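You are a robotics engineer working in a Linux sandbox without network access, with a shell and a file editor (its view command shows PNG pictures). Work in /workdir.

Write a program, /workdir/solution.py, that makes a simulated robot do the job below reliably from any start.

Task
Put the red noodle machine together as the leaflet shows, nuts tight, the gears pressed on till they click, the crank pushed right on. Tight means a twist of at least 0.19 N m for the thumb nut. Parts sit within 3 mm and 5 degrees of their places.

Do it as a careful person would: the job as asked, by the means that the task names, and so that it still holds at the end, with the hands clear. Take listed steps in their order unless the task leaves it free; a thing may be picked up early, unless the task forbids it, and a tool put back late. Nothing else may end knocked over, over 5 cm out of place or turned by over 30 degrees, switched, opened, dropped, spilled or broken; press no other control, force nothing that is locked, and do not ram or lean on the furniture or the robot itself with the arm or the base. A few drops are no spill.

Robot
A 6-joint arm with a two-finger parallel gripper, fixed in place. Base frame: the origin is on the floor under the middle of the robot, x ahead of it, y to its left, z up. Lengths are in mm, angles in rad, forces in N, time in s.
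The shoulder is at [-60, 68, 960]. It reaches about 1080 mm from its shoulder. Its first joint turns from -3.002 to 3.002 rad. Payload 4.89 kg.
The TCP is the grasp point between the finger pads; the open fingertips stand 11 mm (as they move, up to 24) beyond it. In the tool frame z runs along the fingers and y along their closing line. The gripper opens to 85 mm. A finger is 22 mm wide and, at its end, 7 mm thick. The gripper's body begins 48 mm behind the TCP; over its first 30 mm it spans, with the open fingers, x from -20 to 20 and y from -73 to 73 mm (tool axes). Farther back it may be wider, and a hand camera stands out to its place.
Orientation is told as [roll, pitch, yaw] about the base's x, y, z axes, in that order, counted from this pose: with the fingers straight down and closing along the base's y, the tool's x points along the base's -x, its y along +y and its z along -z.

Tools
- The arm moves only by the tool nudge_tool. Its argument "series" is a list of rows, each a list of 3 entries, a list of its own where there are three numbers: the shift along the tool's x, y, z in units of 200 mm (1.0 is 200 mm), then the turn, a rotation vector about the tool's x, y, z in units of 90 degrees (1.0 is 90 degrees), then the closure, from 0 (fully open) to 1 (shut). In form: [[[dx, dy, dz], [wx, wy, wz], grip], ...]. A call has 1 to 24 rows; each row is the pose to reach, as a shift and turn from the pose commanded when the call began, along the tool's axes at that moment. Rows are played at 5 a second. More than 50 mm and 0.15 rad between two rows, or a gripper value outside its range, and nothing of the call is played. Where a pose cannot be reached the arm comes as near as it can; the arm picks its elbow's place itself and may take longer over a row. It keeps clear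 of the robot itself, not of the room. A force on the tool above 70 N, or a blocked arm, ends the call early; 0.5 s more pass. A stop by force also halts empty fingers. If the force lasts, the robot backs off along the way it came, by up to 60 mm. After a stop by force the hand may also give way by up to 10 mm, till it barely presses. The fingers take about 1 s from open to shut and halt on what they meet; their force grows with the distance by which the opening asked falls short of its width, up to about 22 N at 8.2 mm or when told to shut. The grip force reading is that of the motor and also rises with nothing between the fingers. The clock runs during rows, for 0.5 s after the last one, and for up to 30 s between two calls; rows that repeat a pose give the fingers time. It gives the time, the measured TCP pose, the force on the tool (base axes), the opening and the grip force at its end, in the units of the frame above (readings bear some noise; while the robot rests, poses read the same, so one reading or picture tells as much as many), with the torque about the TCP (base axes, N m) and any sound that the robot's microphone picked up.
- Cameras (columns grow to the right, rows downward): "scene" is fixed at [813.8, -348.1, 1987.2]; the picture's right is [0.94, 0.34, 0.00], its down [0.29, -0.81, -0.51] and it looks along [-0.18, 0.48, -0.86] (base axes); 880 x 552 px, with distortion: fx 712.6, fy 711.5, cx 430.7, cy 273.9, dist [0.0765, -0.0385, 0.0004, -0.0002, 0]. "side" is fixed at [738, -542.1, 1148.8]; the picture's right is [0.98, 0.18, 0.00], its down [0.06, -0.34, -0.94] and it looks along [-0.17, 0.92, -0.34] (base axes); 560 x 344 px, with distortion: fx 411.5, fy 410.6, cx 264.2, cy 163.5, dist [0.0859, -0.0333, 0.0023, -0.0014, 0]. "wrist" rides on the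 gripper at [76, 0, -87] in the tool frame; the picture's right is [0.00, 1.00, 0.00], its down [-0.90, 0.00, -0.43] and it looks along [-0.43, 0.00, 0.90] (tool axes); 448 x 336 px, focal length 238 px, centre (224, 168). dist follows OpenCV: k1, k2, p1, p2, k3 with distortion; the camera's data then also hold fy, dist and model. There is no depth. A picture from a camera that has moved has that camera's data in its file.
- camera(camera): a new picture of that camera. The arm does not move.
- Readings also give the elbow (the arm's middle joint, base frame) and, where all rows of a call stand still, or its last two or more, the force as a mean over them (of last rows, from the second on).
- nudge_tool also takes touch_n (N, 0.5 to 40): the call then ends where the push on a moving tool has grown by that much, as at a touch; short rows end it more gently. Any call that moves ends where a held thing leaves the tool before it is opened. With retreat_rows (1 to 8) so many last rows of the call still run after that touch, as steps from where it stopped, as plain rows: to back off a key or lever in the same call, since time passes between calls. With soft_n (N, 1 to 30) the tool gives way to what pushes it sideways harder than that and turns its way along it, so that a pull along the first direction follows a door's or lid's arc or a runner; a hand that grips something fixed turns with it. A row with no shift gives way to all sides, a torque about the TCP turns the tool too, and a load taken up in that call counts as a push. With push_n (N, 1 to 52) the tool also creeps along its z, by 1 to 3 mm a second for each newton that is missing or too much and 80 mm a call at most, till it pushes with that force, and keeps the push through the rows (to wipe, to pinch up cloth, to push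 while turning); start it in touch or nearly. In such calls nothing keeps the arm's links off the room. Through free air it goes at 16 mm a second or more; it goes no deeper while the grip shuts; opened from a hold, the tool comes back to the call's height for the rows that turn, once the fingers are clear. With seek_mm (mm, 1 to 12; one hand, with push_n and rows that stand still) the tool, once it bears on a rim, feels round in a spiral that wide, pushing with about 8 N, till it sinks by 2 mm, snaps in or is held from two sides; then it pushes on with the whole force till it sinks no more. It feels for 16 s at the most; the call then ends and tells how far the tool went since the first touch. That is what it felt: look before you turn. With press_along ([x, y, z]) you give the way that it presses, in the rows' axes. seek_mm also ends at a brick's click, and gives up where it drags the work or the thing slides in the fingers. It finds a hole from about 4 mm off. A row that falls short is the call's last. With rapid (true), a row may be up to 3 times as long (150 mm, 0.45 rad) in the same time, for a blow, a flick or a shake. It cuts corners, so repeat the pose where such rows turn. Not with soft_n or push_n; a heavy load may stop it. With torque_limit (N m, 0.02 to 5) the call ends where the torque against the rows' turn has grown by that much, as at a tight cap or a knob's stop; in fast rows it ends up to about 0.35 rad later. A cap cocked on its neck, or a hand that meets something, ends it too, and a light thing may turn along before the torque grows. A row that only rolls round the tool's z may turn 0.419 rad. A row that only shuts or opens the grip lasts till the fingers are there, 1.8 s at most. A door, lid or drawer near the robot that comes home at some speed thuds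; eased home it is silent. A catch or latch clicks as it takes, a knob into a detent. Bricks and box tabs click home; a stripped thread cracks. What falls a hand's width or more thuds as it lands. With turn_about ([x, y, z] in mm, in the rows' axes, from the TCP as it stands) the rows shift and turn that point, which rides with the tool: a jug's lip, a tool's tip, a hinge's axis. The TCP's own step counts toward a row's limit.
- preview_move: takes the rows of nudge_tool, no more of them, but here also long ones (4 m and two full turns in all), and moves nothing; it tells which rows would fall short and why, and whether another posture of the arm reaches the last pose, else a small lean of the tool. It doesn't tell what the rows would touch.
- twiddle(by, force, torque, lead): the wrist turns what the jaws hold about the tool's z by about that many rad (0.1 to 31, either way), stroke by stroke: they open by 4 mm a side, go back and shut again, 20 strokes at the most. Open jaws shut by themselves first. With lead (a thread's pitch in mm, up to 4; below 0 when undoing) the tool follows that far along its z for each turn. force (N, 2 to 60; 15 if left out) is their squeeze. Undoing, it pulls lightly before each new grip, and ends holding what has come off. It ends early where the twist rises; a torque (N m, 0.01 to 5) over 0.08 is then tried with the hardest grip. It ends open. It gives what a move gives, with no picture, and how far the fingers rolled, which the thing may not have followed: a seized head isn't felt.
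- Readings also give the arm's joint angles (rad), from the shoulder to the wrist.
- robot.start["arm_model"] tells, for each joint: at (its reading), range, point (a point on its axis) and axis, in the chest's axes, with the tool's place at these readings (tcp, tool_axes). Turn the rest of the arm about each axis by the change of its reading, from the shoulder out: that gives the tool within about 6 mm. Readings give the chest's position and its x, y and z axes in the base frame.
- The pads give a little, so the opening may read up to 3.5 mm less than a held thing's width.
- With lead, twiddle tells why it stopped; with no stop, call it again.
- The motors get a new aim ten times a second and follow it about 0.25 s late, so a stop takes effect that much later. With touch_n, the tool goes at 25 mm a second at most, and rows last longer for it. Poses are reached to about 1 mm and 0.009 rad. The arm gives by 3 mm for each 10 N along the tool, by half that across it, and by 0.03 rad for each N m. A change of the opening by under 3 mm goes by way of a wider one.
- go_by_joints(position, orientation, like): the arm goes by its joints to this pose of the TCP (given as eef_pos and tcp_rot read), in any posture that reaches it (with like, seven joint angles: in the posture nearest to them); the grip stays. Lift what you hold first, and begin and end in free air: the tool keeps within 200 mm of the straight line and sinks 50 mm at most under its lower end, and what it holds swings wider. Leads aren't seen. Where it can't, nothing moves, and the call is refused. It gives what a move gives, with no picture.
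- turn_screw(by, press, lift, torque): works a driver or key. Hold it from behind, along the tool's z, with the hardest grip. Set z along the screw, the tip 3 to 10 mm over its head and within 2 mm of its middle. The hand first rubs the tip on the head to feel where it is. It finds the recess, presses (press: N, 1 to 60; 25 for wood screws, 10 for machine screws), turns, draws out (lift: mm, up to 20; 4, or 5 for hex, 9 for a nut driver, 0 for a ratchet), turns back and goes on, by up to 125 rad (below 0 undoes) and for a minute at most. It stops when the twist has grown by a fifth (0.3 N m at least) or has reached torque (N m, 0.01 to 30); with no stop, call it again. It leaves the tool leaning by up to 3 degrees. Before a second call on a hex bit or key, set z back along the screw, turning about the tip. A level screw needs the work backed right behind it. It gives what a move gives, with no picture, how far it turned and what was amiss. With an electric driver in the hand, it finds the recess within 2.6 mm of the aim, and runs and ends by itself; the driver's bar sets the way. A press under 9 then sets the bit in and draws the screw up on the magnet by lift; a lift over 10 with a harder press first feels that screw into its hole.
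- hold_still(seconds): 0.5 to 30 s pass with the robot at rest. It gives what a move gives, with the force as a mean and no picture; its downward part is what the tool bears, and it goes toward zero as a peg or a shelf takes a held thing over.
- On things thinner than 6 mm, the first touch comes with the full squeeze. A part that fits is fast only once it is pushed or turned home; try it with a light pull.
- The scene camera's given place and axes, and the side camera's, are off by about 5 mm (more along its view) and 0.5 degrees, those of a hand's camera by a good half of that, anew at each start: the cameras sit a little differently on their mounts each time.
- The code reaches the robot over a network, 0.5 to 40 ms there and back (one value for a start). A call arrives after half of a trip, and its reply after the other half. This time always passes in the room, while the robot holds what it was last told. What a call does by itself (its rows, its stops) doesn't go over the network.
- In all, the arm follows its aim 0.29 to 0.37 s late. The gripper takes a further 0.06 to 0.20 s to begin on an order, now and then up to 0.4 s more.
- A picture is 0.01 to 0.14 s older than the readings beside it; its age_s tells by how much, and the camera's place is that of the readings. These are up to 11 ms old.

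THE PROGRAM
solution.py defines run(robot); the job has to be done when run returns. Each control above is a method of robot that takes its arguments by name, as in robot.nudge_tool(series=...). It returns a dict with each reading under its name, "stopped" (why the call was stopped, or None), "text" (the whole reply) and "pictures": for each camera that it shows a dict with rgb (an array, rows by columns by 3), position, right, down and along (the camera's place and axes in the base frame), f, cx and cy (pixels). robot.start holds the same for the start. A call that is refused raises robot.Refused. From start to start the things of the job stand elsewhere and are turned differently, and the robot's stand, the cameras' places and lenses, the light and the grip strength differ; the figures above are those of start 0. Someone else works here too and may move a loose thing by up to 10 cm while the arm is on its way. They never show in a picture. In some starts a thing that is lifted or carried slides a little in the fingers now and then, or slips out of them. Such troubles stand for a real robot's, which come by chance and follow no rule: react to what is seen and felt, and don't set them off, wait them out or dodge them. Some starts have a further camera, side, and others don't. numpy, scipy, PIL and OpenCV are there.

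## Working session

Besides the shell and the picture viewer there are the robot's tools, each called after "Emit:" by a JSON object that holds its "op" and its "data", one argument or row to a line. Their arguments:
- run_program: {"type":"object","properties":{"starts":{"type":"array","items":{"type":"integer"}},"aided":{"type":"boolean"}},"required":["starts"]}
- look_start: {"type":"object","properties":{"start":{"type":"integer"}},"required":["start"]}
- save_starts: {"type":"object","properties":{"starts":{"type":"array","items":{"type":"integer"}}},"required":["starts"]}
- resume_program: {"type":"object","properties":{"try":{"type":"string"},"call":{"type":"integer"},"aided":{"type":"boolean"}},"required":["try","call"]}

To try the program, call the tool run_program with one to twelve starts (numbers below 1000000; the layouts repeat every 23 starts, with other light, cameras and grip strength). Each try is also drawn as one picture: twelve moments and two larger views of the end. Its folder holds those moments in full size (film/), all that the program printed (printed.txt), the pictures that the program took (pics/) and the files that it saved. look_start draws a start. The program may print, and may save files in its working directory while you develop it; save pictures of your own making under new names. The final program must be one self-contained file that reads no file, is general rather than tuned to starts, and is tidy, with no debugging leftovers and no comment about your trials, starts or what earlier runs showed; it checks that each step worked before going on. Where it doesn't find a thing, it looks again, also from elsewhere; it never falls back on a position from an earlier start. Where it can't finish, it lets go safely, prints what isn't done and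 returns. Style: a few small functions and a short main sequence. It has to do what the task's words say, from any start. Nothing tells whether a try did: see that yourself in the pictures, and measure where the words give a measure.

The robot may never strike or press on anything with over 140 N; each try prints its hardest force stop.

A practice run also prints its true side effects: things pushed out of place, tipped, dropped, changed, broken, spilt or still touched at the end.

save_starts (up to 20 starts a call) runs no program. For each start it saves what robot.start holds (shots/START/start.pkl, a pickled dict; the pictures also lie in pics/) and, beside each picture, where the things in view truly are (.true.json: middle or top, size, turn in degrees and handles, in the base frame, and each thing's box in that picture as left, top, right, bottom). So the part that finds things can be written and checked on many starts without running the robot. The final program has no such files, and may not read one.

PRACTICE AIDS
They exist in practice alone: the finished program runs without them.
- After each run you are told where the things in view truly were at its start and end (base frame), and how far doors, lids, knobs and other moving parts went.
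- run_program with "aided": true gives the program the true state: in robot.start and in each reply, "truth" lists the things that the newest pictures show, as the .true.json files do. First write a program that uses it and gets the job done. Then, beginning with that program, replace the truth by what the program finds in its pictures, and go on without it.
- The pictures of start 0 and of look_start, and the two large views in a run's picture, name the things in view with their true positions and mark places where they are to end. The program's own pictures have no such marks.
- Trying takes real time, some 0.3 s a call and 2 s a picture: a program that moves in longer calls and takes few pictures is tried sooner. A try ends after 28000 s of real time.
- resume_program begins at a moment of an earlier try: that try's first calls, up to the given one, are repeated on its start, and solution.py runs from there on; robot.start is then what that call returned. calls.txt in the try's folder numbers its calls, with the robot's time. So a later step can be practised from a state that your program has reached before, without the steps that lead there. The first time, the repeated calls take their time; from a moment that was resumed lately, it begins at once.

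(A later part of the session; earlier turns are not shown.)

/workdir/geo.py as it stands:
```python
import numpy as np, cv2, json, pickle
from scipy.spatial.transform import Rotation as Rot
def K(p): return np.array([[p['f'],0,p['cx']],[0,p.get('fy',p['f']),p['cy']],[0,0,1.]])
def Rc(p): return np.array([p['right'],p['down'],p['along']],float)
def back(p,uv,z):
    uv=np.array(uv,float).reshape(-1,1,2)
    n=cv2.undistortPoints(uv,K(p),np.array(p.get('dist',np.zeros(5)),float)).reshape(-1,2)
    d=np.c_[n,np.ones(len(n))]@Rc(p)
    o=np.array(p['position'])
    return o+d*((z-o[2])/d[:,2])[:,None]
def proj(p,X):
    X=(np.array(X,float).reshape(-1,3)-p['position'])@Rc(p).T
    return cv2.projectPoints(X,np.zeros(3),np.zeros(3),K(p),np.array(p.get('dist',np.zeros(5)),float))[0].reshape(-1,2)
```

Emit:
{"op": "run_program", "data": {
  "starts": [0],
  "aided": true
}}

```text
start 0: the program ran to its end; ended at 20 s after 25 calls; force stops 0; side effects: none; picture: runs/003_start0/film.png
truly, at the start (base frame, mm): machine frame middle [575.0, 326.0, 808.0], turned -138.0 degrees; roller wiper middle [384.0, 668.0, 762.0], turned -45.0 degrees; roller wiper middle [408.0, 692.0, 762.0], turned -45.0 degrees; drive roller middle [324.0, 602.0, 764.0], turned 45.0 degrees; smooth roller middle [249.0, 544.0, 764.0], turned 45.0 degrees; ribbed roller middle [349.0, 643.0, 764.0], turned 45.0 degrees; ribbed roller middle [282.0, 577.0, 764.0], turned 45.0 degrees; bearing bar middle [935.0, 383.0, 758.0], turned -12.0 degrees; bearing bar middle [776.0, 256.0, 762.0], turned -45.0 degrees; hopper middle [580.0, 554.0, 760.0], turned 148.0 degrees; gear guard middle [795.0, 83.0, 795.0], turned -38.0 degrees; crank middle [941.0, 234.0, 754.0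], turned 45.0 degrees; gear middle [758.0, 150.0, 765.0], turned -100.0 degrees; gear middle [789.0, 182.0, 765.0], turned -99.0 degrees; gear middle [821.0, 214.0, 765.0], turned -98.0 degrees; gear middle [853.0, 246.0, 765.0], turned -97.0 degrees
truly, at the end (base frame, mm): machine frame middle [575.0, 326.0, 808.0], turned -138.0 degrees; roller wiper middle [384.0, 668.0, 762.0], turned -45.0 degrees; roller wiper middle [408.0, 692.0, 762.0], turned -45.0 degrees; drive roller middle [324.0, 602.0, 764.0], turned 45.0 degrees; smooth roller middle [249.0, 544.0, 764.0], turned 45.0 degrees; ribbed roller middle [349.0, 643.0, 764.0], turned 45.0 degrees; ribbed roller middle [282.0, 577.0, 764.0], turned 45.0 degrees; bearing bar middle [935.0, 383.0, 758.0], turned -12.0 degrees; bearing bar middle [776.0, 256.0, 762.0], turned -45.0 degrees; hopper middle [580.0, 554.0, 760.0], turned 148.0 degrees; gear guard middle [795.0, 83.0, 795.0], turned -38.0 degrees; crank middle [941.0, 234.0, 754.0], turned 45.0 degrees; gear middle [758.0, 150.0, 765.0], turned -100.0 degrees; gear middle [789.0, 182.0, 765.0], turned -99.0 degrees; gear middle [821.0, 214.0, 765.0], turned -98.0 degrees; gear middle [853.0, 246.0, 765.0], turned -97.0 degrees
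[-0.53951613 -0.68007972  0.49640096]
0 0 [652. 799. 982.] [ 0.31  0.39 -0.87]
time_s: 4.7
eef_pos: [651.9, 797.8, 982.4]
tcp_rot: [0.003, -0.52, 0.895]
force: [0.0, -0.3, -0.3]
ft_torque: [-0.01, 0.01, 0.01]
width: 85.4
grip_force: 0.1
joint angles: [0.782, 1.127, 0.0, 0.442, 2.087, 1.511, -0.098]
elbow: [327.1, 274.1, 1143.1]
joints allow a turn about the tool's z of: [3.142, -2.967]
chest position: [0.0, 0.1, 960.0]
chest axes: [[1.0, 0.0, 0.0], [0.0, 1.0, 0.0], [0.0, 0.0, 1.0]]
[] [ 0.15 -1.12  0.09]
0 1 [732. 735. 982.] [ 0.31  0.39 -0.87]
[] [-0.95  0.02  1.39]
0 2 [813. 671. 982.] [ 0.31  0.39 -0.87]
[] [ 0.34 -0.53 -0.71]
0 3 [894. 607. 982.] [ 0.31  0.39 -0.87]
[] [-54.96  41.31  -2.21]
1 3 [866. 572. 904.] [ 0.31  0.39 -0.87]
[] [-57.26  42.41  -0.71]
1 2 [785. 636. 904.] [ 0.31  0.39 -0.87]
[] [-55.56  42.17  -2.01]
1 1 [704. 700. 904.] [ 0.31  0.39 -0.87]
[] [-54.65  44.12  -2.11]
1 0 [624. 764. 904.] [ 0.31  0.39 -0.87]
[] [-57.25  43.48  -0.71]
2 0 [603. 739. 830.] [ 0.18  0.23 -0.96]
[] [-55.58  40.74  -3.06]
2 1 [684. 675. 830.] [ 0.18  0.23 -0.96]
[] [-55.39  43.59  -0.86]
2 2 [764. 611. 830.] [ 0.18  0.23 -0.96]
[] [-54.79  42.93  -2.06]
2 3 [845. 547. 830.] [ 0.18  0.23 -0.96]
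[] [-54.5   44.48  -1.06]
```

```bash
cd /workdir; ls runs/003_start0 runs/003_start0/pics | head -50; cat runs/003_start0/calls.txt | head -5; python3 -c "
import pickle,numpy as np,cv2
L=pickle.load(open('runs/003_start0/log.pkl','rb'))
D={l['name']:l['pic']['rgb'][::-1,::-1] for l in L}
im=np.vstack([np.hstack([D[f'{j}{i}'] for i in range(4)]) for j in range(3)])
cv2.imwrite('v/a.png',im[...,::-1])
print(L[0]['truth'])
"
```

```text
runs/003_start0:
calls.txt
film
film.png
log.pkl
pics
printed.txt
solution.py

runs/003_start0/pics:
000_scene.json
000_scene.png
000_side.json
000_side.png
000_wrist.json
000_wrist.png
003_wrist.json
003_wrist.png
006_wrist.json
006_wrist.png
008_wrist.json
008_wrist.png
010_wrist.json
010_wrist.png
012_wrist.json
012_wrist.png
015_wrist.json
015_wrist.png
017_wrist.json
017_wrist.png
019_wrist.json
019_wrist.png
021_wrist.json
021_wrist.png
024_wrist.json
024_wrist.png
026_wrist.json
026_wrist.png
028_wrist.json
028_wrist.png
1 3.6 s nudge_tool
2 4.7 s nudge_tool
3 4.8 s camera
4 6.2 s nudge_tool
5 6.2 s camera
[{'name': 'machine frame', 'centre': [575.0, 326.0, 808.0], 'size': [212.0, 180.0, 137.0], 'yaw': -138.0, 'tilt': 0, 'foot_top_z': [740.0, 877.0]}, {'name': 'roller wiper', 'centre': [384.0, 668.0, 762.0], 'size': [118.0, 4.0, 32.0], 'yaw': -45.0, 'tilt': 0, 'foot_top_z': [746.0, 778.0]}, {'name': 'roller wiper', 'centre': [408.0, 692.0, 762.0], 'size': [118.0, 4.0, 32.0], 'yaw': -45.0, 'tilt': 0, 'foot_top_z': [746.0, 778.0]}, {'name': 'drive roller', 'centre': [324.0, 602.0, 764.0], 'size': [28.0, 28.0, 192.0], 'yaw': 45.0, 'tilt': 90, 'foot_top_z': [748.0, 780.0]}, {'name': 'smooth roller', 'centre': [249.0, 544.0, 764.0], 'size': [28.0, 28.0, 169.0], 'yaw': 45.0, 'tilt': 90, 'foot_top_z': [748.0, 780.0]}, {'name': 'ribbed roller',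 'centre': [349.0, 643.0, 764.0], 'size': [28.0, 28.0, 169.0], 'yaw': 45.0, 'tilt': 90, 'foot_top_z': [748.0, 780.0]}, {'name': 'ribbed roller', 'centre': [282.0, 577.0, 764.0], 'size': [28.0, 28.0, 169.0], 'yaw': 45.0, 'tilt': 90, 'foot_top_z': [748.0, 780.0]}, {'name': 'bearing bar', 'centre': [935.0, 383.0, 758.0], 'size': [14.0, 168.0, 35.0], 'yaw': -12.0, 'tilt': 0, 'foot_top_z': [740.0, 775.0]}, {'name': 'bearing bar', 'centre': [776.0, 256.0, 762.0], 'size': [14.0, 168.0, 35.0], 'yaw': -45.0, 'tilt': 0, 'foot_top_z': [744.0, 779.0]}, {'name': 'hopper', 'centre': [580.0, 554.0, 760.0], 'size': [153.0, 48.0, 40.0], 'yaw': 148.0, 'tilt': 0, 'foot_top_z': [740.0, 780.0]}, {'name': 'gear guard', 'centre': [795.0, 83.0, 795.0], 'size': [35.0, 128.0, 103.0], 'yaw': -38.0, 'tilt': 0, 'foot_top_z': [744.0, 847.0]}, {'name': 'crank', 'centre': [941.0, 234.0, 754.0], 'size': [78.0, 20.0, 70.0], 'yaw': 45.0, 'tilt': 90, 'foot_top_z': [744.0, 764.0]}, {'name': 'gear', 'centre': [758.0, 150.0, 765.0], 'size': [29.0, 29.0, 20.0], 'yaw': -100.0, 'tilt': 90, 'foot_top_z': [751.0, 780.0]}, {'name': 'gear', 'centre': [789.0, 182.0, 765.0], 'size': [29.0, 29.0, 20.0], 'yaw': -99.0, 'tilt': 90, 'foot_top_z': [751.0, 780.0]}, {'name': 'gear', 'centre': [821.0, 214.0, 765.0], 'size': [29.0, 29.0, 20.0], 'yaw': -98.0, 'tilt': 90, 'foot_top_z': [751.0, 780.0]}, {'name': 'gear', 'centre': [853.0, 246.0, 765.0], 'size': [29.0, 29.0, 20.0], 'yaw': -97.0, 'tilt': 90, 'foot_top_z': [751.0, 780.0]}]
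```

View /workdir/v/a.png

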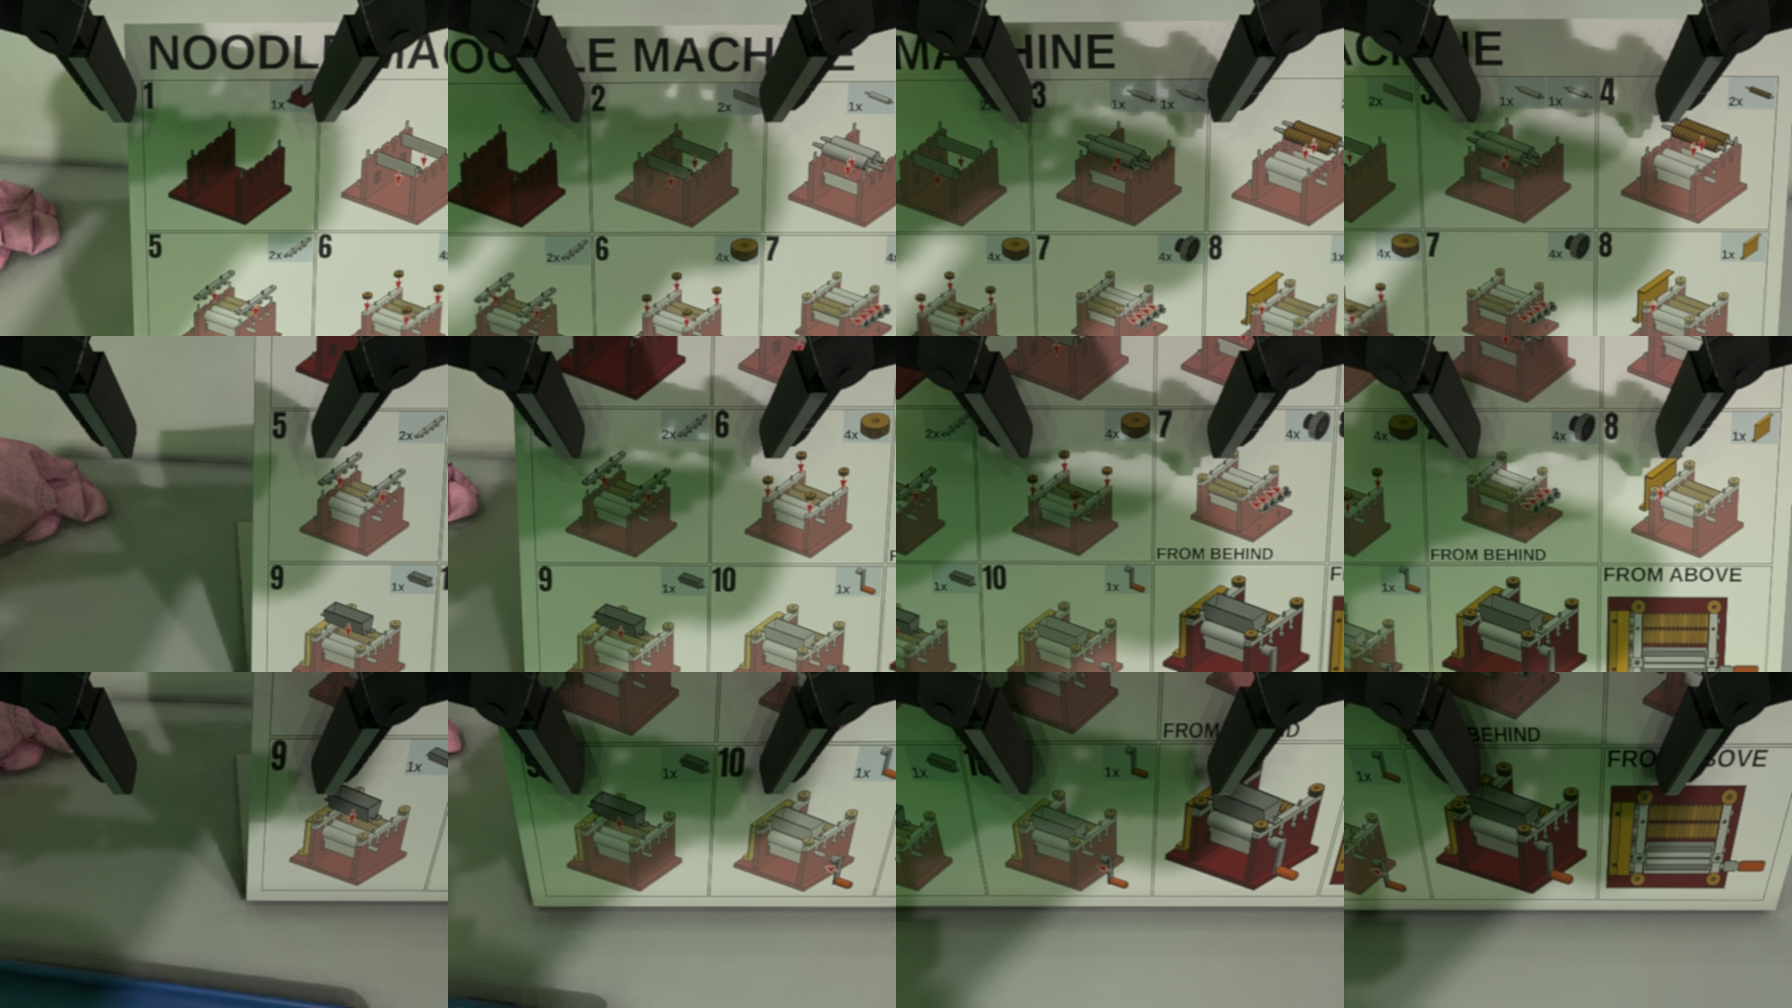

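```bash
cd /workdir; python3 -c "
import pickle,numpy as np,cv2
im=cv2.imread('v/a.png')
def c(x,y,s=150): 
    a=cv2.resize(im[y:y+s,x:x+s],(560,560),interpolation=cv2.INTER_CUBIC).astype(float)
    bg=np.percentile(a.reshape(-1,3),90,axis=0)
    return np.clip(a/bg,0,1)**0.8*255
o=np.vstack([np.hstack([c(600,85),c(770,85),c(1610,85)]),np.hstack([c(1165,420),c(1440,745),c(1600,745,170)])])
cv2.imwrite('v/b.png',o)
"
```

```text
[ WARN:0@0.179] global loadsave.cpp:1063 imwrite_ Unsupported depth image for selected encoder is fallbacked to CV_8U.
```

View /workdir/v/b.png

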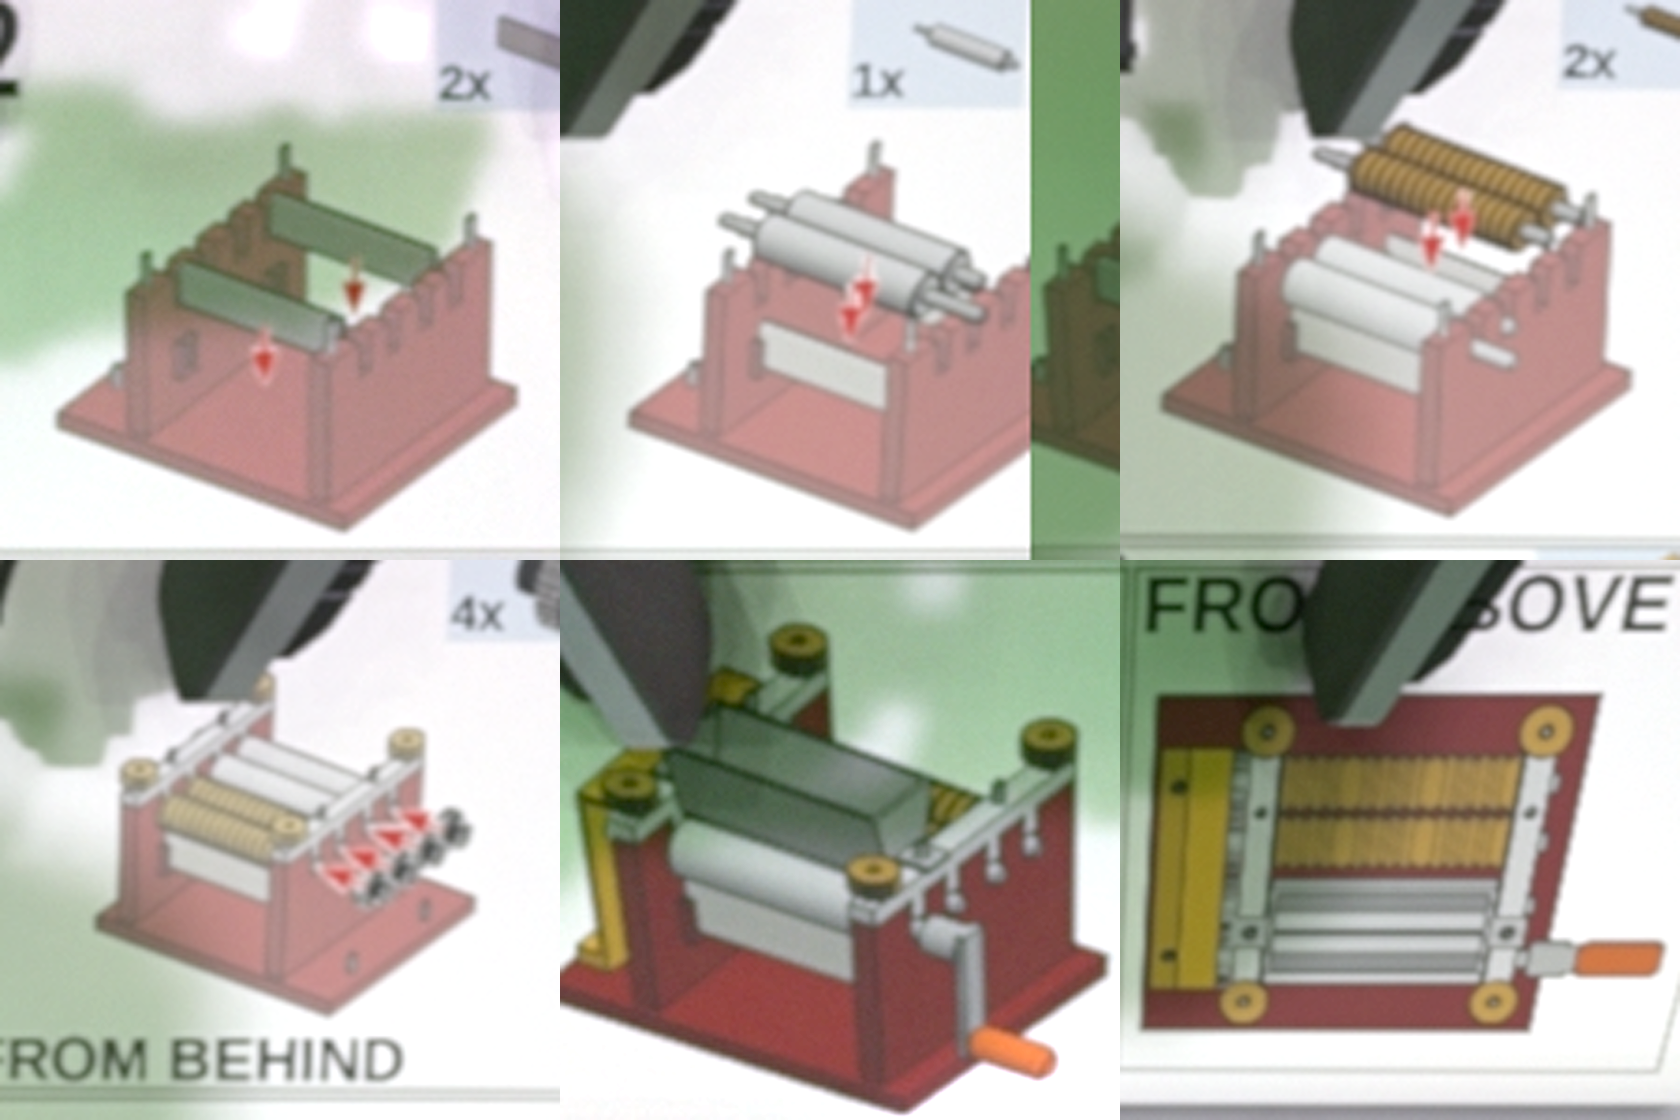

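```bash
cd /workdir
cat > lib0.py <<'E'
import numpy as np, cv2, pickle
from scipy.spatial.transform import Rotation as Rot
R0=np.diag([-1.,1,-1])
def rv(w): return Rot.from_rotvec(w).as_matrix()
def rlog(R): return Rot.from_matrix(R).as_rotvec()
def rz(a): return rv([0,0,a])
def rot_of(rpy): return Rot.from_euler('xyz',rpy).as_matrix()@R0
def down(yaw): return rz(yaw)@R0
def wrap(a): return (a+np.pi)%(2*np.pi)-np.pi
CAM=np.array([76.,0,-87]); 
_a=np.array([-0.4311,0,0.9023]); CAMR=np.array([[0,1,0],[-_a[2],0,_a[0]],_a]).T
class Kin:
    def __init__(s,st):
        m=st['arm_model']; k=[0,1,3,4,5,6]; s.k=k
        s.at=np.array(m['at'])[k]; s.rng=np.array(m['range'])[k]; s.pt=np.array(m['point'])[k]+st['chest position']; s.ax=np.array(m['axis'])[k]
        s.tcp=np.array(m['tcp'])+st['chest position']; s.R=np.array(m['tool_axes']).T
    def fk(s,q):
        R=np.eye(3); t=np.zeros(3); P=[];A=[]
        for i in range(6):
            P.append(R@s.pt[i]+t); A.append(R@s.ax[i])
            Q=rv(s.ax[i]*(q[i]-s.at[i])); t=t+R@(s.pt[i]-Q@s.pt[i]); R=R@Q
        return R@s.tcp+t,R@s.R,np.array(P),np.array(A)
    def ik(s,p,R):
        r=np.hypot(p[0]-60,p[1]); q0=np.arctan2(p[1],p[0]-60)-np.arcsin(min(1,134/r))
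        yaw,_=split(R)
        q=np.array([q0,0.5,1.4,1.9,np.pi/2,wrap(q0-yaw)])
        for _ in range(40):
            a,B,P,A=s.fk(q); e=np.r_[(p-a)/300,rlog(R@B.T)]
            if np.abs(e).max()<1e-4: break
            J=np.vstack([np.cross(A,a-P).T/300,A.T]); d=np.linalg.solve(J.T@J+1e-4*np.eye(6),J.T@e)
            q=q+d*min(1,0.4/np.abs(d).max())
        else: return None
        q[5]=wrap(q[5])
        return q if np.all(q>s.rng[:,0]+0.04) and np.all(q<s.rng[:,1]-0.04) and q[2]>0.15 else None
def split(R):
    z=R[:,2]; ax=np.cross([0,0,-1.],z); n=np.linalg.norm(ax)
    t=ax/n*np.arctan2(n,-z[2]) if n>1e-9 else np.zeros(3)
    Y=rv(-t)@R@R0
    return np.arctan2(Y[1,0],Y[0,0]),t
class Arm:
    def __init__(s,robot,kin=None):
        s.r=robot; s.take(robot.start); s.g=0.; s.log=[]; s.kin=kin or Kin(robot.start)
    def take(s,o):
        s.o=o; s.p=np.array(o['eef_pos'],float); s.R=rot_of(o['tcp_rot']); s.q=np.array(o['joint angles'])[[0,1,3,4,5,6]]
        return o
    def go(s,p=None,R=None,g=None,step=45,astep=0.14,hold=0,**kw):
        p=s.p if p is None else np.array(p,float); R=s.R if R is None else R; g=s.g if g is None else g
        y0,t0=split(s.R); y1,t1=split(R); dy=wrap(y1-y0)
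        if abs(dy)>0.3 or np.linalg.norm(p-s.p)>100:
            q=s.kin.ik(p,R)
            if q is not None:
                want=(q[0]-q[5])-(s.q[0]-s.q[5]); dy=want+wrap(dy-want)
        n=max(1,int(np.ceil(max(np.linalg.norm(p-s.p)/step,(abs(dy)+np.linalg.norm(t1-t0))/astep))))
        W=[(s.p+(p-s.p)*k/n,rv(t0+(t1-t0)*k/n)@down(y0+dy*k/n)) for k in range(1,n+1)]+[(p,R)]*hold
        bp,bR=s.p,s.R
        while W:
            c,W=W[:20],W[20:]
            rows=[[(bR.T@(q-bp)/200).tolist(),(rlog(bR.T@Q)/(np.pi/2)).tolist(),float(g)] for q,Q in c]
            s.take(s.r.nudge_tool(series=rows,**kw)); bp,bR=c[-1]; s.g=g
            if s.o['stopped']:
                print('stopped',s.o['stopped']); break
        return s.o
    def view(s,target,az,el,dist):
        az,el=np.radians([az,el])
        R=rz(az)@rv([0,el-np.radians(64.46),0])@R0
        d=R@CAMR[:,2]
        return np.array(target)-d*dist-R@CAM,R
    def snap(s,name=''):
        o=s.take(s.r.camera(camera='wrist')); p=o['pictures']['wrist']
        s.log.append(dict(name=name,pic=p,p=s.p,R=s.R,q=s.q,truth=o.get('truth'),width=o['width']))
        return p
    def save(s,n='log.pkl'): pickle.dump(s.log,open(n,'wb'))
E
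python3 -c "
import pickle,numpy as np,cv2
from lib0 import *
ims=[]
for s in range(23):
    st=pickle.load(open(f'shots/{s}/start.pkl','rb')); p=st['pictures']['wrist']
    g=cv2.cvtColor(p['rgb'],cv2.COLOR_RGB2GRAY).astype(float)
    l=cv2.Laplacian(g,cv2.CV_64F)
    k=Kin(st); q=k.ik(np.array(st['eef_pos']),rot_of(st['tcp_rot']))
    R=rot_of(st['tcp_rot'])
    print(s,p['rgb'].shape,p['f'],p['cx'],p['cy'],'dist' in p,list(st['pictures']),round(g.mean()),np.median(abs(l)),round(np.percentile(abs(l),99.5)), abs(q-np.array(st['joint angles'])[[0,1,3,4,5,6]]).max().round(3),(R.T@(p['position']-st['eef_pos'])).round(1),(R.T@p['along']).round(3))
"
```

```text
0 (336, 448, 3) 237.5 224.0 168.0 False ['scene', 'wrist', 'side'] 84 3.0 41 0.001 [ 75.5   1.2 -86.2] [-0.431  0.     0.902]
1 (336, 448, 3) 237.5 224.0 168.0 False ['scene', 'wrist', 'side'] 84 3.0 46 0.001 [ 74.7   0.4 -86. ] [-0.431  0.001  0.903]
2 (336, 448, 3) 237.5 224.0 168.0 False ['scene', 'wrist', 'side'] 109 3.0 61 0.001 [ 75.3  -0.8 -86.4] [-0.43   0.001  0.903]
3 (336, 448, 3) 237.5 224.0 168.0 False ['scene', 'wrist', 'side'] 95 4.0 104 0.001 [ 77.2  -0.2 -86.2] [-0.428  0.001  0.904]
4 (336, 448, 3) 237.5 224.0 168.0 False ['scene', 'wrist', 'side'] 82 4.0 140 0.001 [ 74.8  -0.3 -86. ] [-0.43  -0.003  0.903]
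5 (336, 448, 3) 237.5 224.0 168.0 False ['scene', 'wrist', 'side'] 81 3.0 46 0.001 [ 76.9  -1.  -86.3] [-0.43  -0.     0.903]
6 (336, 448, 3) 237.5 224.0 168.0 False ['scene', 'wrist', 'side'] 96 4.0 186 0.001 [ 76.5  -1.  -85.9] [-0.43  -0.001  0.903]
7 (336, 448, 3) 237.5 224.0 168.0 False ['scene', 'wrist', 'side'] 103 4.0 128 0.001 [ 75.9   1.3 -86.1] [-0.43   0.     0.903]
8 (336, 448, 3) 237.5 224.0 168.0 False ['scene', 'wrist', 'side'] 87 4.0 145 0.001 [ 75.3  -0.9 -86. ] [-0.43  -0.001  0.903]
9 (336, 448, 3) 237.5 224.0 168.0 False ['scene', 'wrist', 'side'] 86 3.0 40 0.002 [ 75.    1.1 -85.9] [-0.431 -0.002  0.903]
10 (336, 448, 3) 237.5 224.0 168.0 False ['scene', 'wrist', 'side'] 77 3.0 74 0.001 [ 75.1   1.2 -85.7] [-0.429 -0.001  0.903]
11 (336, 448, 3) 237.5 224.0 168.0 False ['scene', 'wrist', 'side'] 102 3.0 107 0.001 [ 75.2   1.2 -85.6] [-0.43  -0.001  0.903]
12 (336, 448, 3) 237.5 224.0 168.0 False ['scene', 'wrist', 'side'] 89 3.0 91 0.001 [ 77.3   0.4 -85.9] [-0.43  -0.001  0.903]
13 (336, 448, 3) 237.5 224.0 168.0 False ['scene', 'wrist', 'side'] 97 4.0 226 0.002 [ 75.3  -0.6 -85.8] [-0.429  0.     0.903]
14 (336, 448, 3) 237.5 224.0 168.0 False ['scene', 'wrist', 'side'] 96 4.0 286 0.001 [ 77.    1.1 -86.5] [-0.431  0.     0.902]
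15 (336, 448, 3) 237.5 224.0 168.0 False ['scene', 'wrist', 'side'] 84 3.0 52 0.001 [ 75.3   0.  -86.3] [-0.43  -0.002  0.903]
16 (336, 448, 3) 237.5 224.0 168.0 False ['scene', 'wrist', 'side'] 126 5.0 361 0.001 [ 75.7  -1.4 -85.9] [-0.43   0.001  0.903]
17 (336, 448, 3) 237.5 224.0 168.0 False ['scene', 'wrist', 'side'] 94 4.0 127 0.001 [ 77.2  -1.  -85.9] [-0.43   0.001  0.903]
18 (336, 448, 3) 237.5 224.0 168.0 False ['scene', 'wrist', 'side'] 81 4.0 144 0.002 [ 75.3   0.2 -86.2] [-0.432 -0.001  0.902]
19 (336, 448, 3) 237.5 224.0 168.0 False ['scene', 'wrist', 'side'] 118 6.0 306 0.001 [ 74.8   0.1 -86. ] [-0.431  0.001  0.902]
20 (336, 448, 3) 237.5 224.0 168.0 False ['scene', 'wrist', 'side'] 94 4.0 111 0.001 [ 76.5   1.3 -86.4] [-0.43   0.     0.903]
21 (336, 448, 3) 237.5 224.0 168.0 False ['scene', 'wrist', 'side'] 101 3.0 206 0.001 [ 74.7  -0.4 -86.1] [-0.43   0.001  0.903]
22 (336, 448, 3) 237.5 224.0 168.0 False ['scene', 'wrist', 'side'] 96 3.0 50 0.001 [ 75.7  -0.7 -86. ] [-0.43   0.001  0.903]
```

```bash
cd /workdir; python3 -c "
from geo import *
p=json.load(open('shots/16/pics/000_scene.json'))
print(back(p,[(405,174),(602,265)],740)); print(back(p,[(457,5),(681,92)],1000))
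for t in json.load(open('shots/16/pics/000_scene.true.json'))['things']: print(t['name'],t['centre'],t['yaw'])
print(back(p,[(433,415),(493,408),(516,437),(557,470)],755))
"
cat > explore.py <<'E'
def body(p,R):
    pts=[(x,y,z) for x in(-12,12) for y in (-52,0,52) for z in (12,-15)]+[(x,y,z) for x in(-40,40) for y in(-75,0,75) for z in(-48,-100)]
    pts+=[(x,y,z) for x in(60,100) for y in(-25,25) for z in(-75,-120)]+[(x,y,z) for x in(-65,65) for y in(-50,50) for z in(-150,-240,-300)]
    return p+np.array(pts)@R.T
def free(p,R,things,leaf):
    X=body(p,R)
    if X[:,2].min()<790: return False
    for t in things:
        c=np.array(t['centre']); L=(X-c)@rz(np.radians(t['yaw'])); s=np.array(t['size'])/2+10
        if t['tilt']==0 and np.any((abs(L[:,0])<s[0])&(abs(L[:,1])<s[1])&(L[:,2]<s[2])): return False
    A,B=leaf; u=(B-A)/np.linalg.norm(B-A); w=np.array([-u[1],u[0],0]); a=(X-A)@u; b=(X-A)@w; h=X[:,2]-740
    return not np.any((a>-30)&(a<450)&(h<290)&(b>h*0.57-30))
def tour(a,name,t,views,things,leaf):
    for az,el,d in views:
        p,R=a.view(t,az,el,d)
        if a.kin.ik(p,R) is None or not free(p,R,things,leaf): print('skip',name,az,el,d); continue
        z=max(a.p[2],p[2],960)
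        a.go([*a.p[:2],z]); a.go([*p[:2],z],R); a.go(p,R,hold=1)
        a.snap(f'{name}_{az}_{el}_{d}')
E
```

```text
[[ 713.36869783  539.85420614  740.        ]
 [1015.48536076  278.07618774  740.        ]]
[[ 819.68393058  660.02423944 1000.        ]
 [1111.76236736  376.19388849 1000.        ]]
machine frame [684.0, 308.0, 808.0] -59.0
roller wiper [522.0, 552.0, 762.0] -46.0
roller wiper [546.0, 576.0, 762.0] -46.0
drive roller [461.0, 486.0, 764.0] 44.0
smooth roller [386.0, 429.0, 764.0] 44.0
ribbed roller [487.0, 527.0, 764.0] 44.0
ribbed roller [420.0, 462.0, 764.0] 44.0
bearing bar [897.0, 235.0, 762.0] -37.0
bearing bar [728.0, 120.0, 758.0] -43.0
hopper [585.0, 614.0, 764.0] -46.0
gear guard [955.0, 18.0, 795.0] -45.0
crank [1047.0, 128.0, 754.0] 45.0
gear [864.0, 44.0, 765.0] -24.0
gear [895.0, 76.0, 765.0] -27.0
gear [927.0, 108.0, 765.0] -31.0
gear [959.0, 140.0, 765.0] -32.0
[[705.65836285  21.67176076 755.        ]
 [789.45016116  23.29413683 755.        ]
 [812.5731273  -23.84357868 755.        ]
 [856.29998516 -76.08951924 755.        ]]
```

```bash
cd /workdir; python3 -c "
from geo import *
p=json.load(open('shots/19/pics/000_scene.json'))
print(back(p,[(487,154),(600,263)],740))
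for t in json.load(open('shots/19/pics/000_scene.true.json'))['things']: print(t['name'],t['centre'],t['yaw'])
print(back(p,[(469,339),(445,393),(496,409),(544,480)],755))
"
cat lib0.py explore.py > solution.py; cat >> solution.py <<'E'
def run(robot):
    a=Arm(robot); T=robot.start['truth']
    A,B=LEAF
    by=lambda n:[t for t in T if t['name']==n]
    f=by('machine frame')[0]; y=int(f['yaw']); c=np.array(f['centre']); F=rz(np.radians(y))
    tour(a,'frame',c,[(y+k,el,d) for el,d in((88,260),(60,260),(32,250)) for k in range(0,360,45 if el<80 else 90)],T,LEAF)
    for sx in(-1,1):
        tour(a,f'wall{sx}',c+F@[sx*60+12*0,0,10],[(y+(0 if sx>0 else 180)+k,el,d) for k,el,d in((0,45,175),(25,55,175),(-25,55,175),(0,70,185))],T,LEAF)
    def around(n,t,d,els=((85,(0,90)),(55,(0,90,180,270)),(35,(0,90,180,270)))):
        tour(a,n,np.array(t['centre']),[(int(t['yaw'])+k,el,d) for el,ks in els for k in ks],T,LEAF)
    around('drive',by('drive roller')[0],190)
    around('wiper',by('roller wiper')[0],165)
    around('hopper',by('hopper')[0],170)
    around('bar',min(by('bearing bar'),key=lambda t:t['centre'][0]),170)
    g=dict(by('gear')[1]); g['yaw']=by('crank')[0]['yaw']
    around('gear',g,150)
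    around('crank',by('crank')[0],160)
    around('guard',by('gear guard')[0],200)
    around('nut',dict(centre=NUT,yaw=0),145,((85,(0,)),(55,(0,90)),(35,(0,90))))
    a.save()
E
```

```text
[[1048.86175447   20.40392752  740.        ]
 [ 988.33630721 -399.61195185  740.        ]]
machine frame [758.0, -215.0, 808.0] -176.0
roller wiper [801.0, 50.0, 762.0] -95.0
roller wiper [835.0, 47.0, 762.0] -95.0
drive roller [712.0, 53.0, 764.0] -5.0
smooth roller [619.0, 73.0, 764.0] -5.0
ribbed roller [759.0, 60.0, 764.0] -5.0
ribbed roller [666.0, 69.0, 764.0] -5.0
bearing bar [801.0, -450.0, 762.0] 80.0
bearing bar [593.0, -265.0, 758.0] -11.0
hopper [890.0, 42.0, 764.0] -95.0
gear guard [739.0, -710.0, 791.0] 64.0
crank [881.0, -600.0, 754.0] 0.0
gear [692.0, -529.0, 765.0] -142.0
gear [737.0, -529.0, 765.0] -142.0
gear [782.0, -529.0, 765.0] -142.0
gear [827.0, -529.0, 765.0] -142.0
[[ 664.12090023 -423.56197888  755.        ]
 [ 570.6704597  -488.63406475  755.        ]
 [ 615.98982277 -553.313635    755.        ]
 [ 598.97951248 -674.97291271  755.        ]]
```

```bash
cd /workdir; cat >> solution.py <<'E'
LEAF=(np.array([1049,20,740.]),np.array([988,-400,740.])); NUT=[664,-424,752.]
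E
```

```text
(no output)
```

Emit:
{"op": "run_program", "data": {
  "starts": [19],
  "aided": true
}}

```text
start 19: the program crashed; ended at 9 s after 5 calls; force stops 0; side effects: none; picture: runs/004_start19/film.png
truly, at the start (base frame, mm): machine frame middle [758.0, -215.0, 808.0], turned -176.0 degrees; roller wiper middle [801.0, 50.0, 762.0], turned -95.0 degrees; roller wiper middle [835.0, 47.0, 762.0], turned -95.0 degrees; drive roller middle [712.0, 53.0, 764.0], turned -5.0 degrees; smooth roller middle [619.0, 73.0, 764.0], turned -5.0 degrees; ribbed roller middle [759.0, 60.0, 764.0], turned -5.0 degrees; ribbed roller middle [666.0, 69.0, 764.0], turned -5.0 degrees; bearing bar middle [801.0, -450.0, 762.0], turned 80.0 degrees; bearing bar middle [593.0, -265.0, 758.0], turned -11.0 degrees; hopper middle [890.0, 42.0, 764.0], turned -95.0 degrees; gear guard middle [739.0, -710.0, 791.0], turned 64.0 degrees; crank middle [881.0, -600.0, 754.0], turned 0.0 degrees; gear middle [692.0, -529.0, 765.0], turned -142.0 degrees; gear middle [737.0, -529.0, 765.0], turned -142.0 degrees; gear middle [782.0, -529.0, 765.0], turned -142.0 degrees; gear middle [827.0, -529.0, 765.0], turned -142.0 degrees
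truly, at the end (base frame, mm): machine frame middle [758.0, -215.0, 808.0], turned -176.0 degrees; roller wiper middle [801.0, 50.0, 762.0], turned -95.0 degrees; roller wiper middle [835.0, 47.0, 762.0], turned -95.0 degrees; drive roller middle [712.0, 53.0, 764.0], turned -5.0 degrees; smooth roller middle [619.0, 73.0, 764.0], turned -5.0 degrees; ribbed roller middle [759.0, 60.0, 764.0], turned -5.0 degrees; ribbed roller middle [666.0, 69.0, 764.0], turned -5.0 degrees; bearing bar middle [801.0, -450.0, 762.0], turned 80.0 degrees; bearing bar middle [593.0, -265.0, 758.0], turned -11.0 degrees; hopper middle [890.0, 42.0, 764.0], turned -95.0 degrees; gear guard middle [739.0, -710.0, 791.0], turned 64.0 degrees; crank middle [881.0, -600.0, 754.0], turned 0.0 degrees; gear middle [692.0, -529.0, 765.0], turned -142.0 degrees; gear middle [737.0, -529.0, 765.0], turned -142.0 degrees; gear middle [782.0, -529.0, 765.0], turned -142.0 degrees; gear middle [827.0, -529.0, 765.0], turned -142.0 degrees
Traceback (most recent call last):
  File "solution.py", line 97, in run
    tour(a,'frame',c,[(y+k,el,d) for el,d in((88,260),(60,260),(32,250)) for k in range(0,360,45 if el<80 else 90)],T,LEAF)
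    ~~~~^^^^^^^^^^^^^^^^^^^^^^^^^^^^^^^^^^^^^^^^^^^^^^^^^^^^^^^^^^^^^^^^^^^^^^^^^^^^^^^^^^^^^^^^^^^^^^^^^^^^^^^^^^^^^^^^^^^
  File "solution.py", line 91, in tour
    a.snap(f'{name}_{az}_{el}_{d}')
    ~~~~~~^^^^^^^^^^^^^^^^^^^^^^^^^
  File "solution.py", line 69, in snap
    o=s.take(s.r.camera(camera='wrist')); p=o['pictures']['wrist']
  File "solution.py", line 44, in take
    s.o=o; s.p=np.array(o['eef_pos'],float); s.R=rot_of(o['tcp_rot']); s.q=np.array(o['joint angles'])[[0,1,3,4,5,6]]
                        ~^^^^^^^^^^^
KeyError: 'eef_pos'
```

```bash
cd /workdir; sed -i "s/o=s.take(s.r.camera(camera='wrist')); p=/o=s.r.camera(camera='wrist'); p=/; s/width=o\['width'\]/width=s.o['width'],text=o['text']/" lib0.py solution.py
```

```text
(no output)
```

Emit:
{"op": "run_program", "data": {
  "starts": [19],
  "aided": true
}}

```text
start 19: the program ran to its end; ended at 318 s after 205 calls; force stops 0; side effects: none; picture: runs/005_start19/film.png
truly, at the start (base frame, mm): machine frame middle [758.0, -215.0, 808.0], turned -176.0 degrees; roller wiper middle [801.0, 50.0, 762.0], turned -95.0 degrees; roller wiper middle [835.0, 47.0, 762.0], turned -95.0 degrees; drive roller middle [712.0, 53.0, 764.0], turned -5.0 degrees; smooth roller middle [619.0, 73.0, 764.0], turned -5.0 degrees; ribbed roller middle [759.0, 60.0, 764.0], turned -5.0 degrees; ribbed roller middle [666.0, 69.0, 764.0], turned -5.0 degrees; bearing bar middle [801.0, -450.0, 762.0], turned 80.0 degrees; bearing bar middle [593.0, -265.0, 758.0], turned -11.0 degrees; hopper middle [890.0, 42.0, 764.0], turned -95.0 degrees; gear guard middle [739.0, -710.0, 791.0], turned 64.0 degrees; crank middle [881.0, -600.0, 754.0], turned 0.0 degrees; gear middle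 [692.0, -529.0, 765.0], turned -142.0 degrees; gear middle [737.0, -529.0, 765.0], turned -142.0 degrees; gear middle [782.0, -529.0, 765.0], turned -142.0 degrees; gear middle [827.0, -529.0, 765.0], turned -142.0 degrees
truly, at the end (base frame, mm): machine frame middle [758.0, -215.0, 808.0], turned -176.0 degrees; roller wiper middle [801.0, 50.0, 762.0], turned -95.0 degrees; roller wiper middle [835.0, 47.0, 762.0], turned -95.0 degrees; drive roller middle [712.0, 53.0, 764.0], turned -5.0 degrees; smooth roller middle [619.0, 73.0, 764.0], turned -5.0 degrees; ribbed roller middle [759.0, 60.0, 764.0], turned -5.0 degrees; ribbed roller middle [666.0, 69.0, 764.0], turned -5.0 degrees; bearing bar middle [801.0, -450.0, 762.0], turned 80.0 degrees; bearing bar middle [593.0, -265.0, 758.0], turned -11.0 degrees; hopper middle [890.0, 42.0, 764.0], turned -95.0 degrees; gear guard middle [739.0, -710.0, 791.0], turned 64.0 degrees; crank middle [881.0, -600.0, 754.0], turned 0.0 degrees; gear middle [692.0, -529.0, 765.0], turned -142.0 degrees; gear middle [737.0, -529.0, 765.0], turned -142.0 degrees; gear middle [782.0, -529.0, 765.0], turned -142.0 degrees; gear middle [827.0, -529.0, 765.0], turned -142.0 degrees
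skip frame -176 32 250
skip frame 139 32 250
skip wall-1 4 45 175
skip wall-1 29 55 175
skip wall-1 -21 55 175
skip wall-1 4 70 185
skip wall1 -176 45 175
skip wall1 -151 55 175
skip wall1 -201 55 175
skip wall1 -176 70 185
skip drive 175 55 190
skip drive 85 35 190
skip drive 175 35 190
skip wiper 175 55 165
skip wiper 85 35 165
skip wiper 175 35 165
skip hopper -5 85 170
skip hopper 175 55 170
skip hopper 85 35 170
skip hopper 175 35 170
skip bar -11 85 170
skip bar 79 85 170
skip bar 79 55 170
skip bar 169 55 170
skip bar 259 55 170
skip bar 79 35 170
skip bar 169 35 170
skip bar 259 35 170
skip gear 0 85 150
skip gear 90 35 150
skip gear 180 35 150
skip crank 0 85 160
skip crank 90 85 160
skip crank 0 55 160
skip crank 90 55 160
skip crank 180 55 160
skip crank 270 55 160
skip crank 90 35 160
skip crank 180 35 160
skip crank 270 35 160
skip guard 64 85 200
skip guard 64 55 200
skip guard 154 55 200
skip guard 244 55 200
skip guard 334 55 200
skip guard 64 35 200
skip guard 154 35 200
skip guard 244 35 200
skip guard 334 35 200
skip nut 0 85 145
skip nut 0 55 145
skip nut 90 55 145
skip nut 0 35 145
skip nut 90 35 145
```

```bash
cd /workdir; cat > mont.py <<'E'
import pickle,numpy as np,cv2,sys
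def mont(ims,names,out,cols=4,scale=1):
    T=[]
    for im,n in zip(ims,names):
        im=cv2.resize(np.ascontiguousarray(im),None,fx=scale,fy=scale,interpolation=cv2.INTER_CUBIC)[...,::-1].copy(); cv2.putText(im,str(n),(3,14),0,0.5,(0,255,255),1); T.append(im)
    while len(T)%cols: T.append(T[0]*0)
    cv2.imwrite(out,np.vstack([np.hstack(T[i:i+cols]) for i in range(0,len(T),cols)]))
if __name__=='__main__':
    L=pickle.load(open(sys.argv[1],'rb')); idx=eval(sys.argv[2]); 
    mont([L[i]['pic']['rgb'][::-1,::-1] for i in idx],[f"{i} {L[i]['name']}" for i in idx],'v/a.png',int(sys.argv[3]) if len(sys.argv)>3 else 4,float(sys.argv[4]) if len(sys.argv)>4 else 1)
E
python3 -c "
import pickle,numpy as np
L=pickle.load(open('runs/005_start19/log.pkl','rb'))
print([(i,l['name']) for i,l in enumerate(L)]); print(L[0]['text'][:300])
for l in L[::6]: print((l['R'].T@(l['pic']['position']-l['p'])).round(1),(l['R'].T@l['pic']['along']).round(3))
"; python3 mont.py runs/005_start19/log.pkl "[0,1,4,5,6,8,12,13,14,15,16,17]"
```

```text
[(0, 'frame_-176_88_260'), (1, 'frame_-86_88_260'), (2, 'frame_4_88_260'), (3, 'frame_94_88_260'), (4, 'frame_-176_60_260'), (5, 'frame_-131_60_260'), (6, 'frame_-86_60_260'), (7, 'frame_-41_60_260'), (8, 'frame_4_60_260'), (9, 'frame_49_60_260'), (10, 'frame_94_60_260'), (11, 'frame_139_60_260'), (12, 'frame_-131_32_250'), (13, 'frame_-86_32_250'), (14, 'frame_-41_32_250'), (15, 'frame_4_32_250'), (16, 'frame_49_32_250'), (17, 'frame_94_32_250'), (18, 'drive_-5_85_190'), (19, 'drive_85_85_190'), (20, 'drive_-5_55_190'), (21, 'drive_85_55_190'), (22, 'drive_265_55_190'), (23, 'drive_-5_35_190'), (24, 'drive_265_35_190'), (25, 'wiper_-95_85_165'), (26, 'wiper_-5_85_165'), (27, 'wiper_-95_55_165'), (28, 'wiper_-5_55_165'), (29, 'wiper_85_55_165'), (30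, 'wiper_-95_35_165'), (31, 'wiper_-5_35_165'), (32, 'hopper_-95_85_170'), (33, 'hopper_-95_55_170'), (34, 'hopper_-5_55_170'), (35, 'hopper_85_55_170'), (36, 'hopper_-95_35_170'), (37, 'hopper_-5_35_170'), (38, 'bar_-11_55_170'), (39, 'bar_-11_35_170'), (40, 'gear_90_85_150'), (41, 'gear_0_55_150'), (42, 'gear_90_55_150'), (43, 'gear_180_55_150'), (44, 'gear_270_55_150'), (45, 'gear_0_35_150'), (46, 'gear_270_35_150'), (47, 'crank_0_35_160'), (48, 'guard_154_85_200')]
taken
[ 77.3   0.2 -85.5] [-0.429  0.     0.903]
[ 76.4   1.8 -86.1] [-0.429  0.001  0.903]
[ 77.6   1.1 -87. ] [-0.429  0.     0.903]
[ 74.7   0.2 -86.7] [-0.432  0.001  0.902]
[ 76.8   1.5 -86.1] [-0.429  0.001  0.903]
[ 76.8   1.4 -86.1] [-0.429  0.002  0.903]
[ 76.6   1.2 -86.2] [-0.43   0.002  0.903]
[ 76.4  -1.7 -86.2] [-0.43   0.     0.903]
[ 77.3  -0.6 -85.6] [-0.43  -0.     0.903]
```

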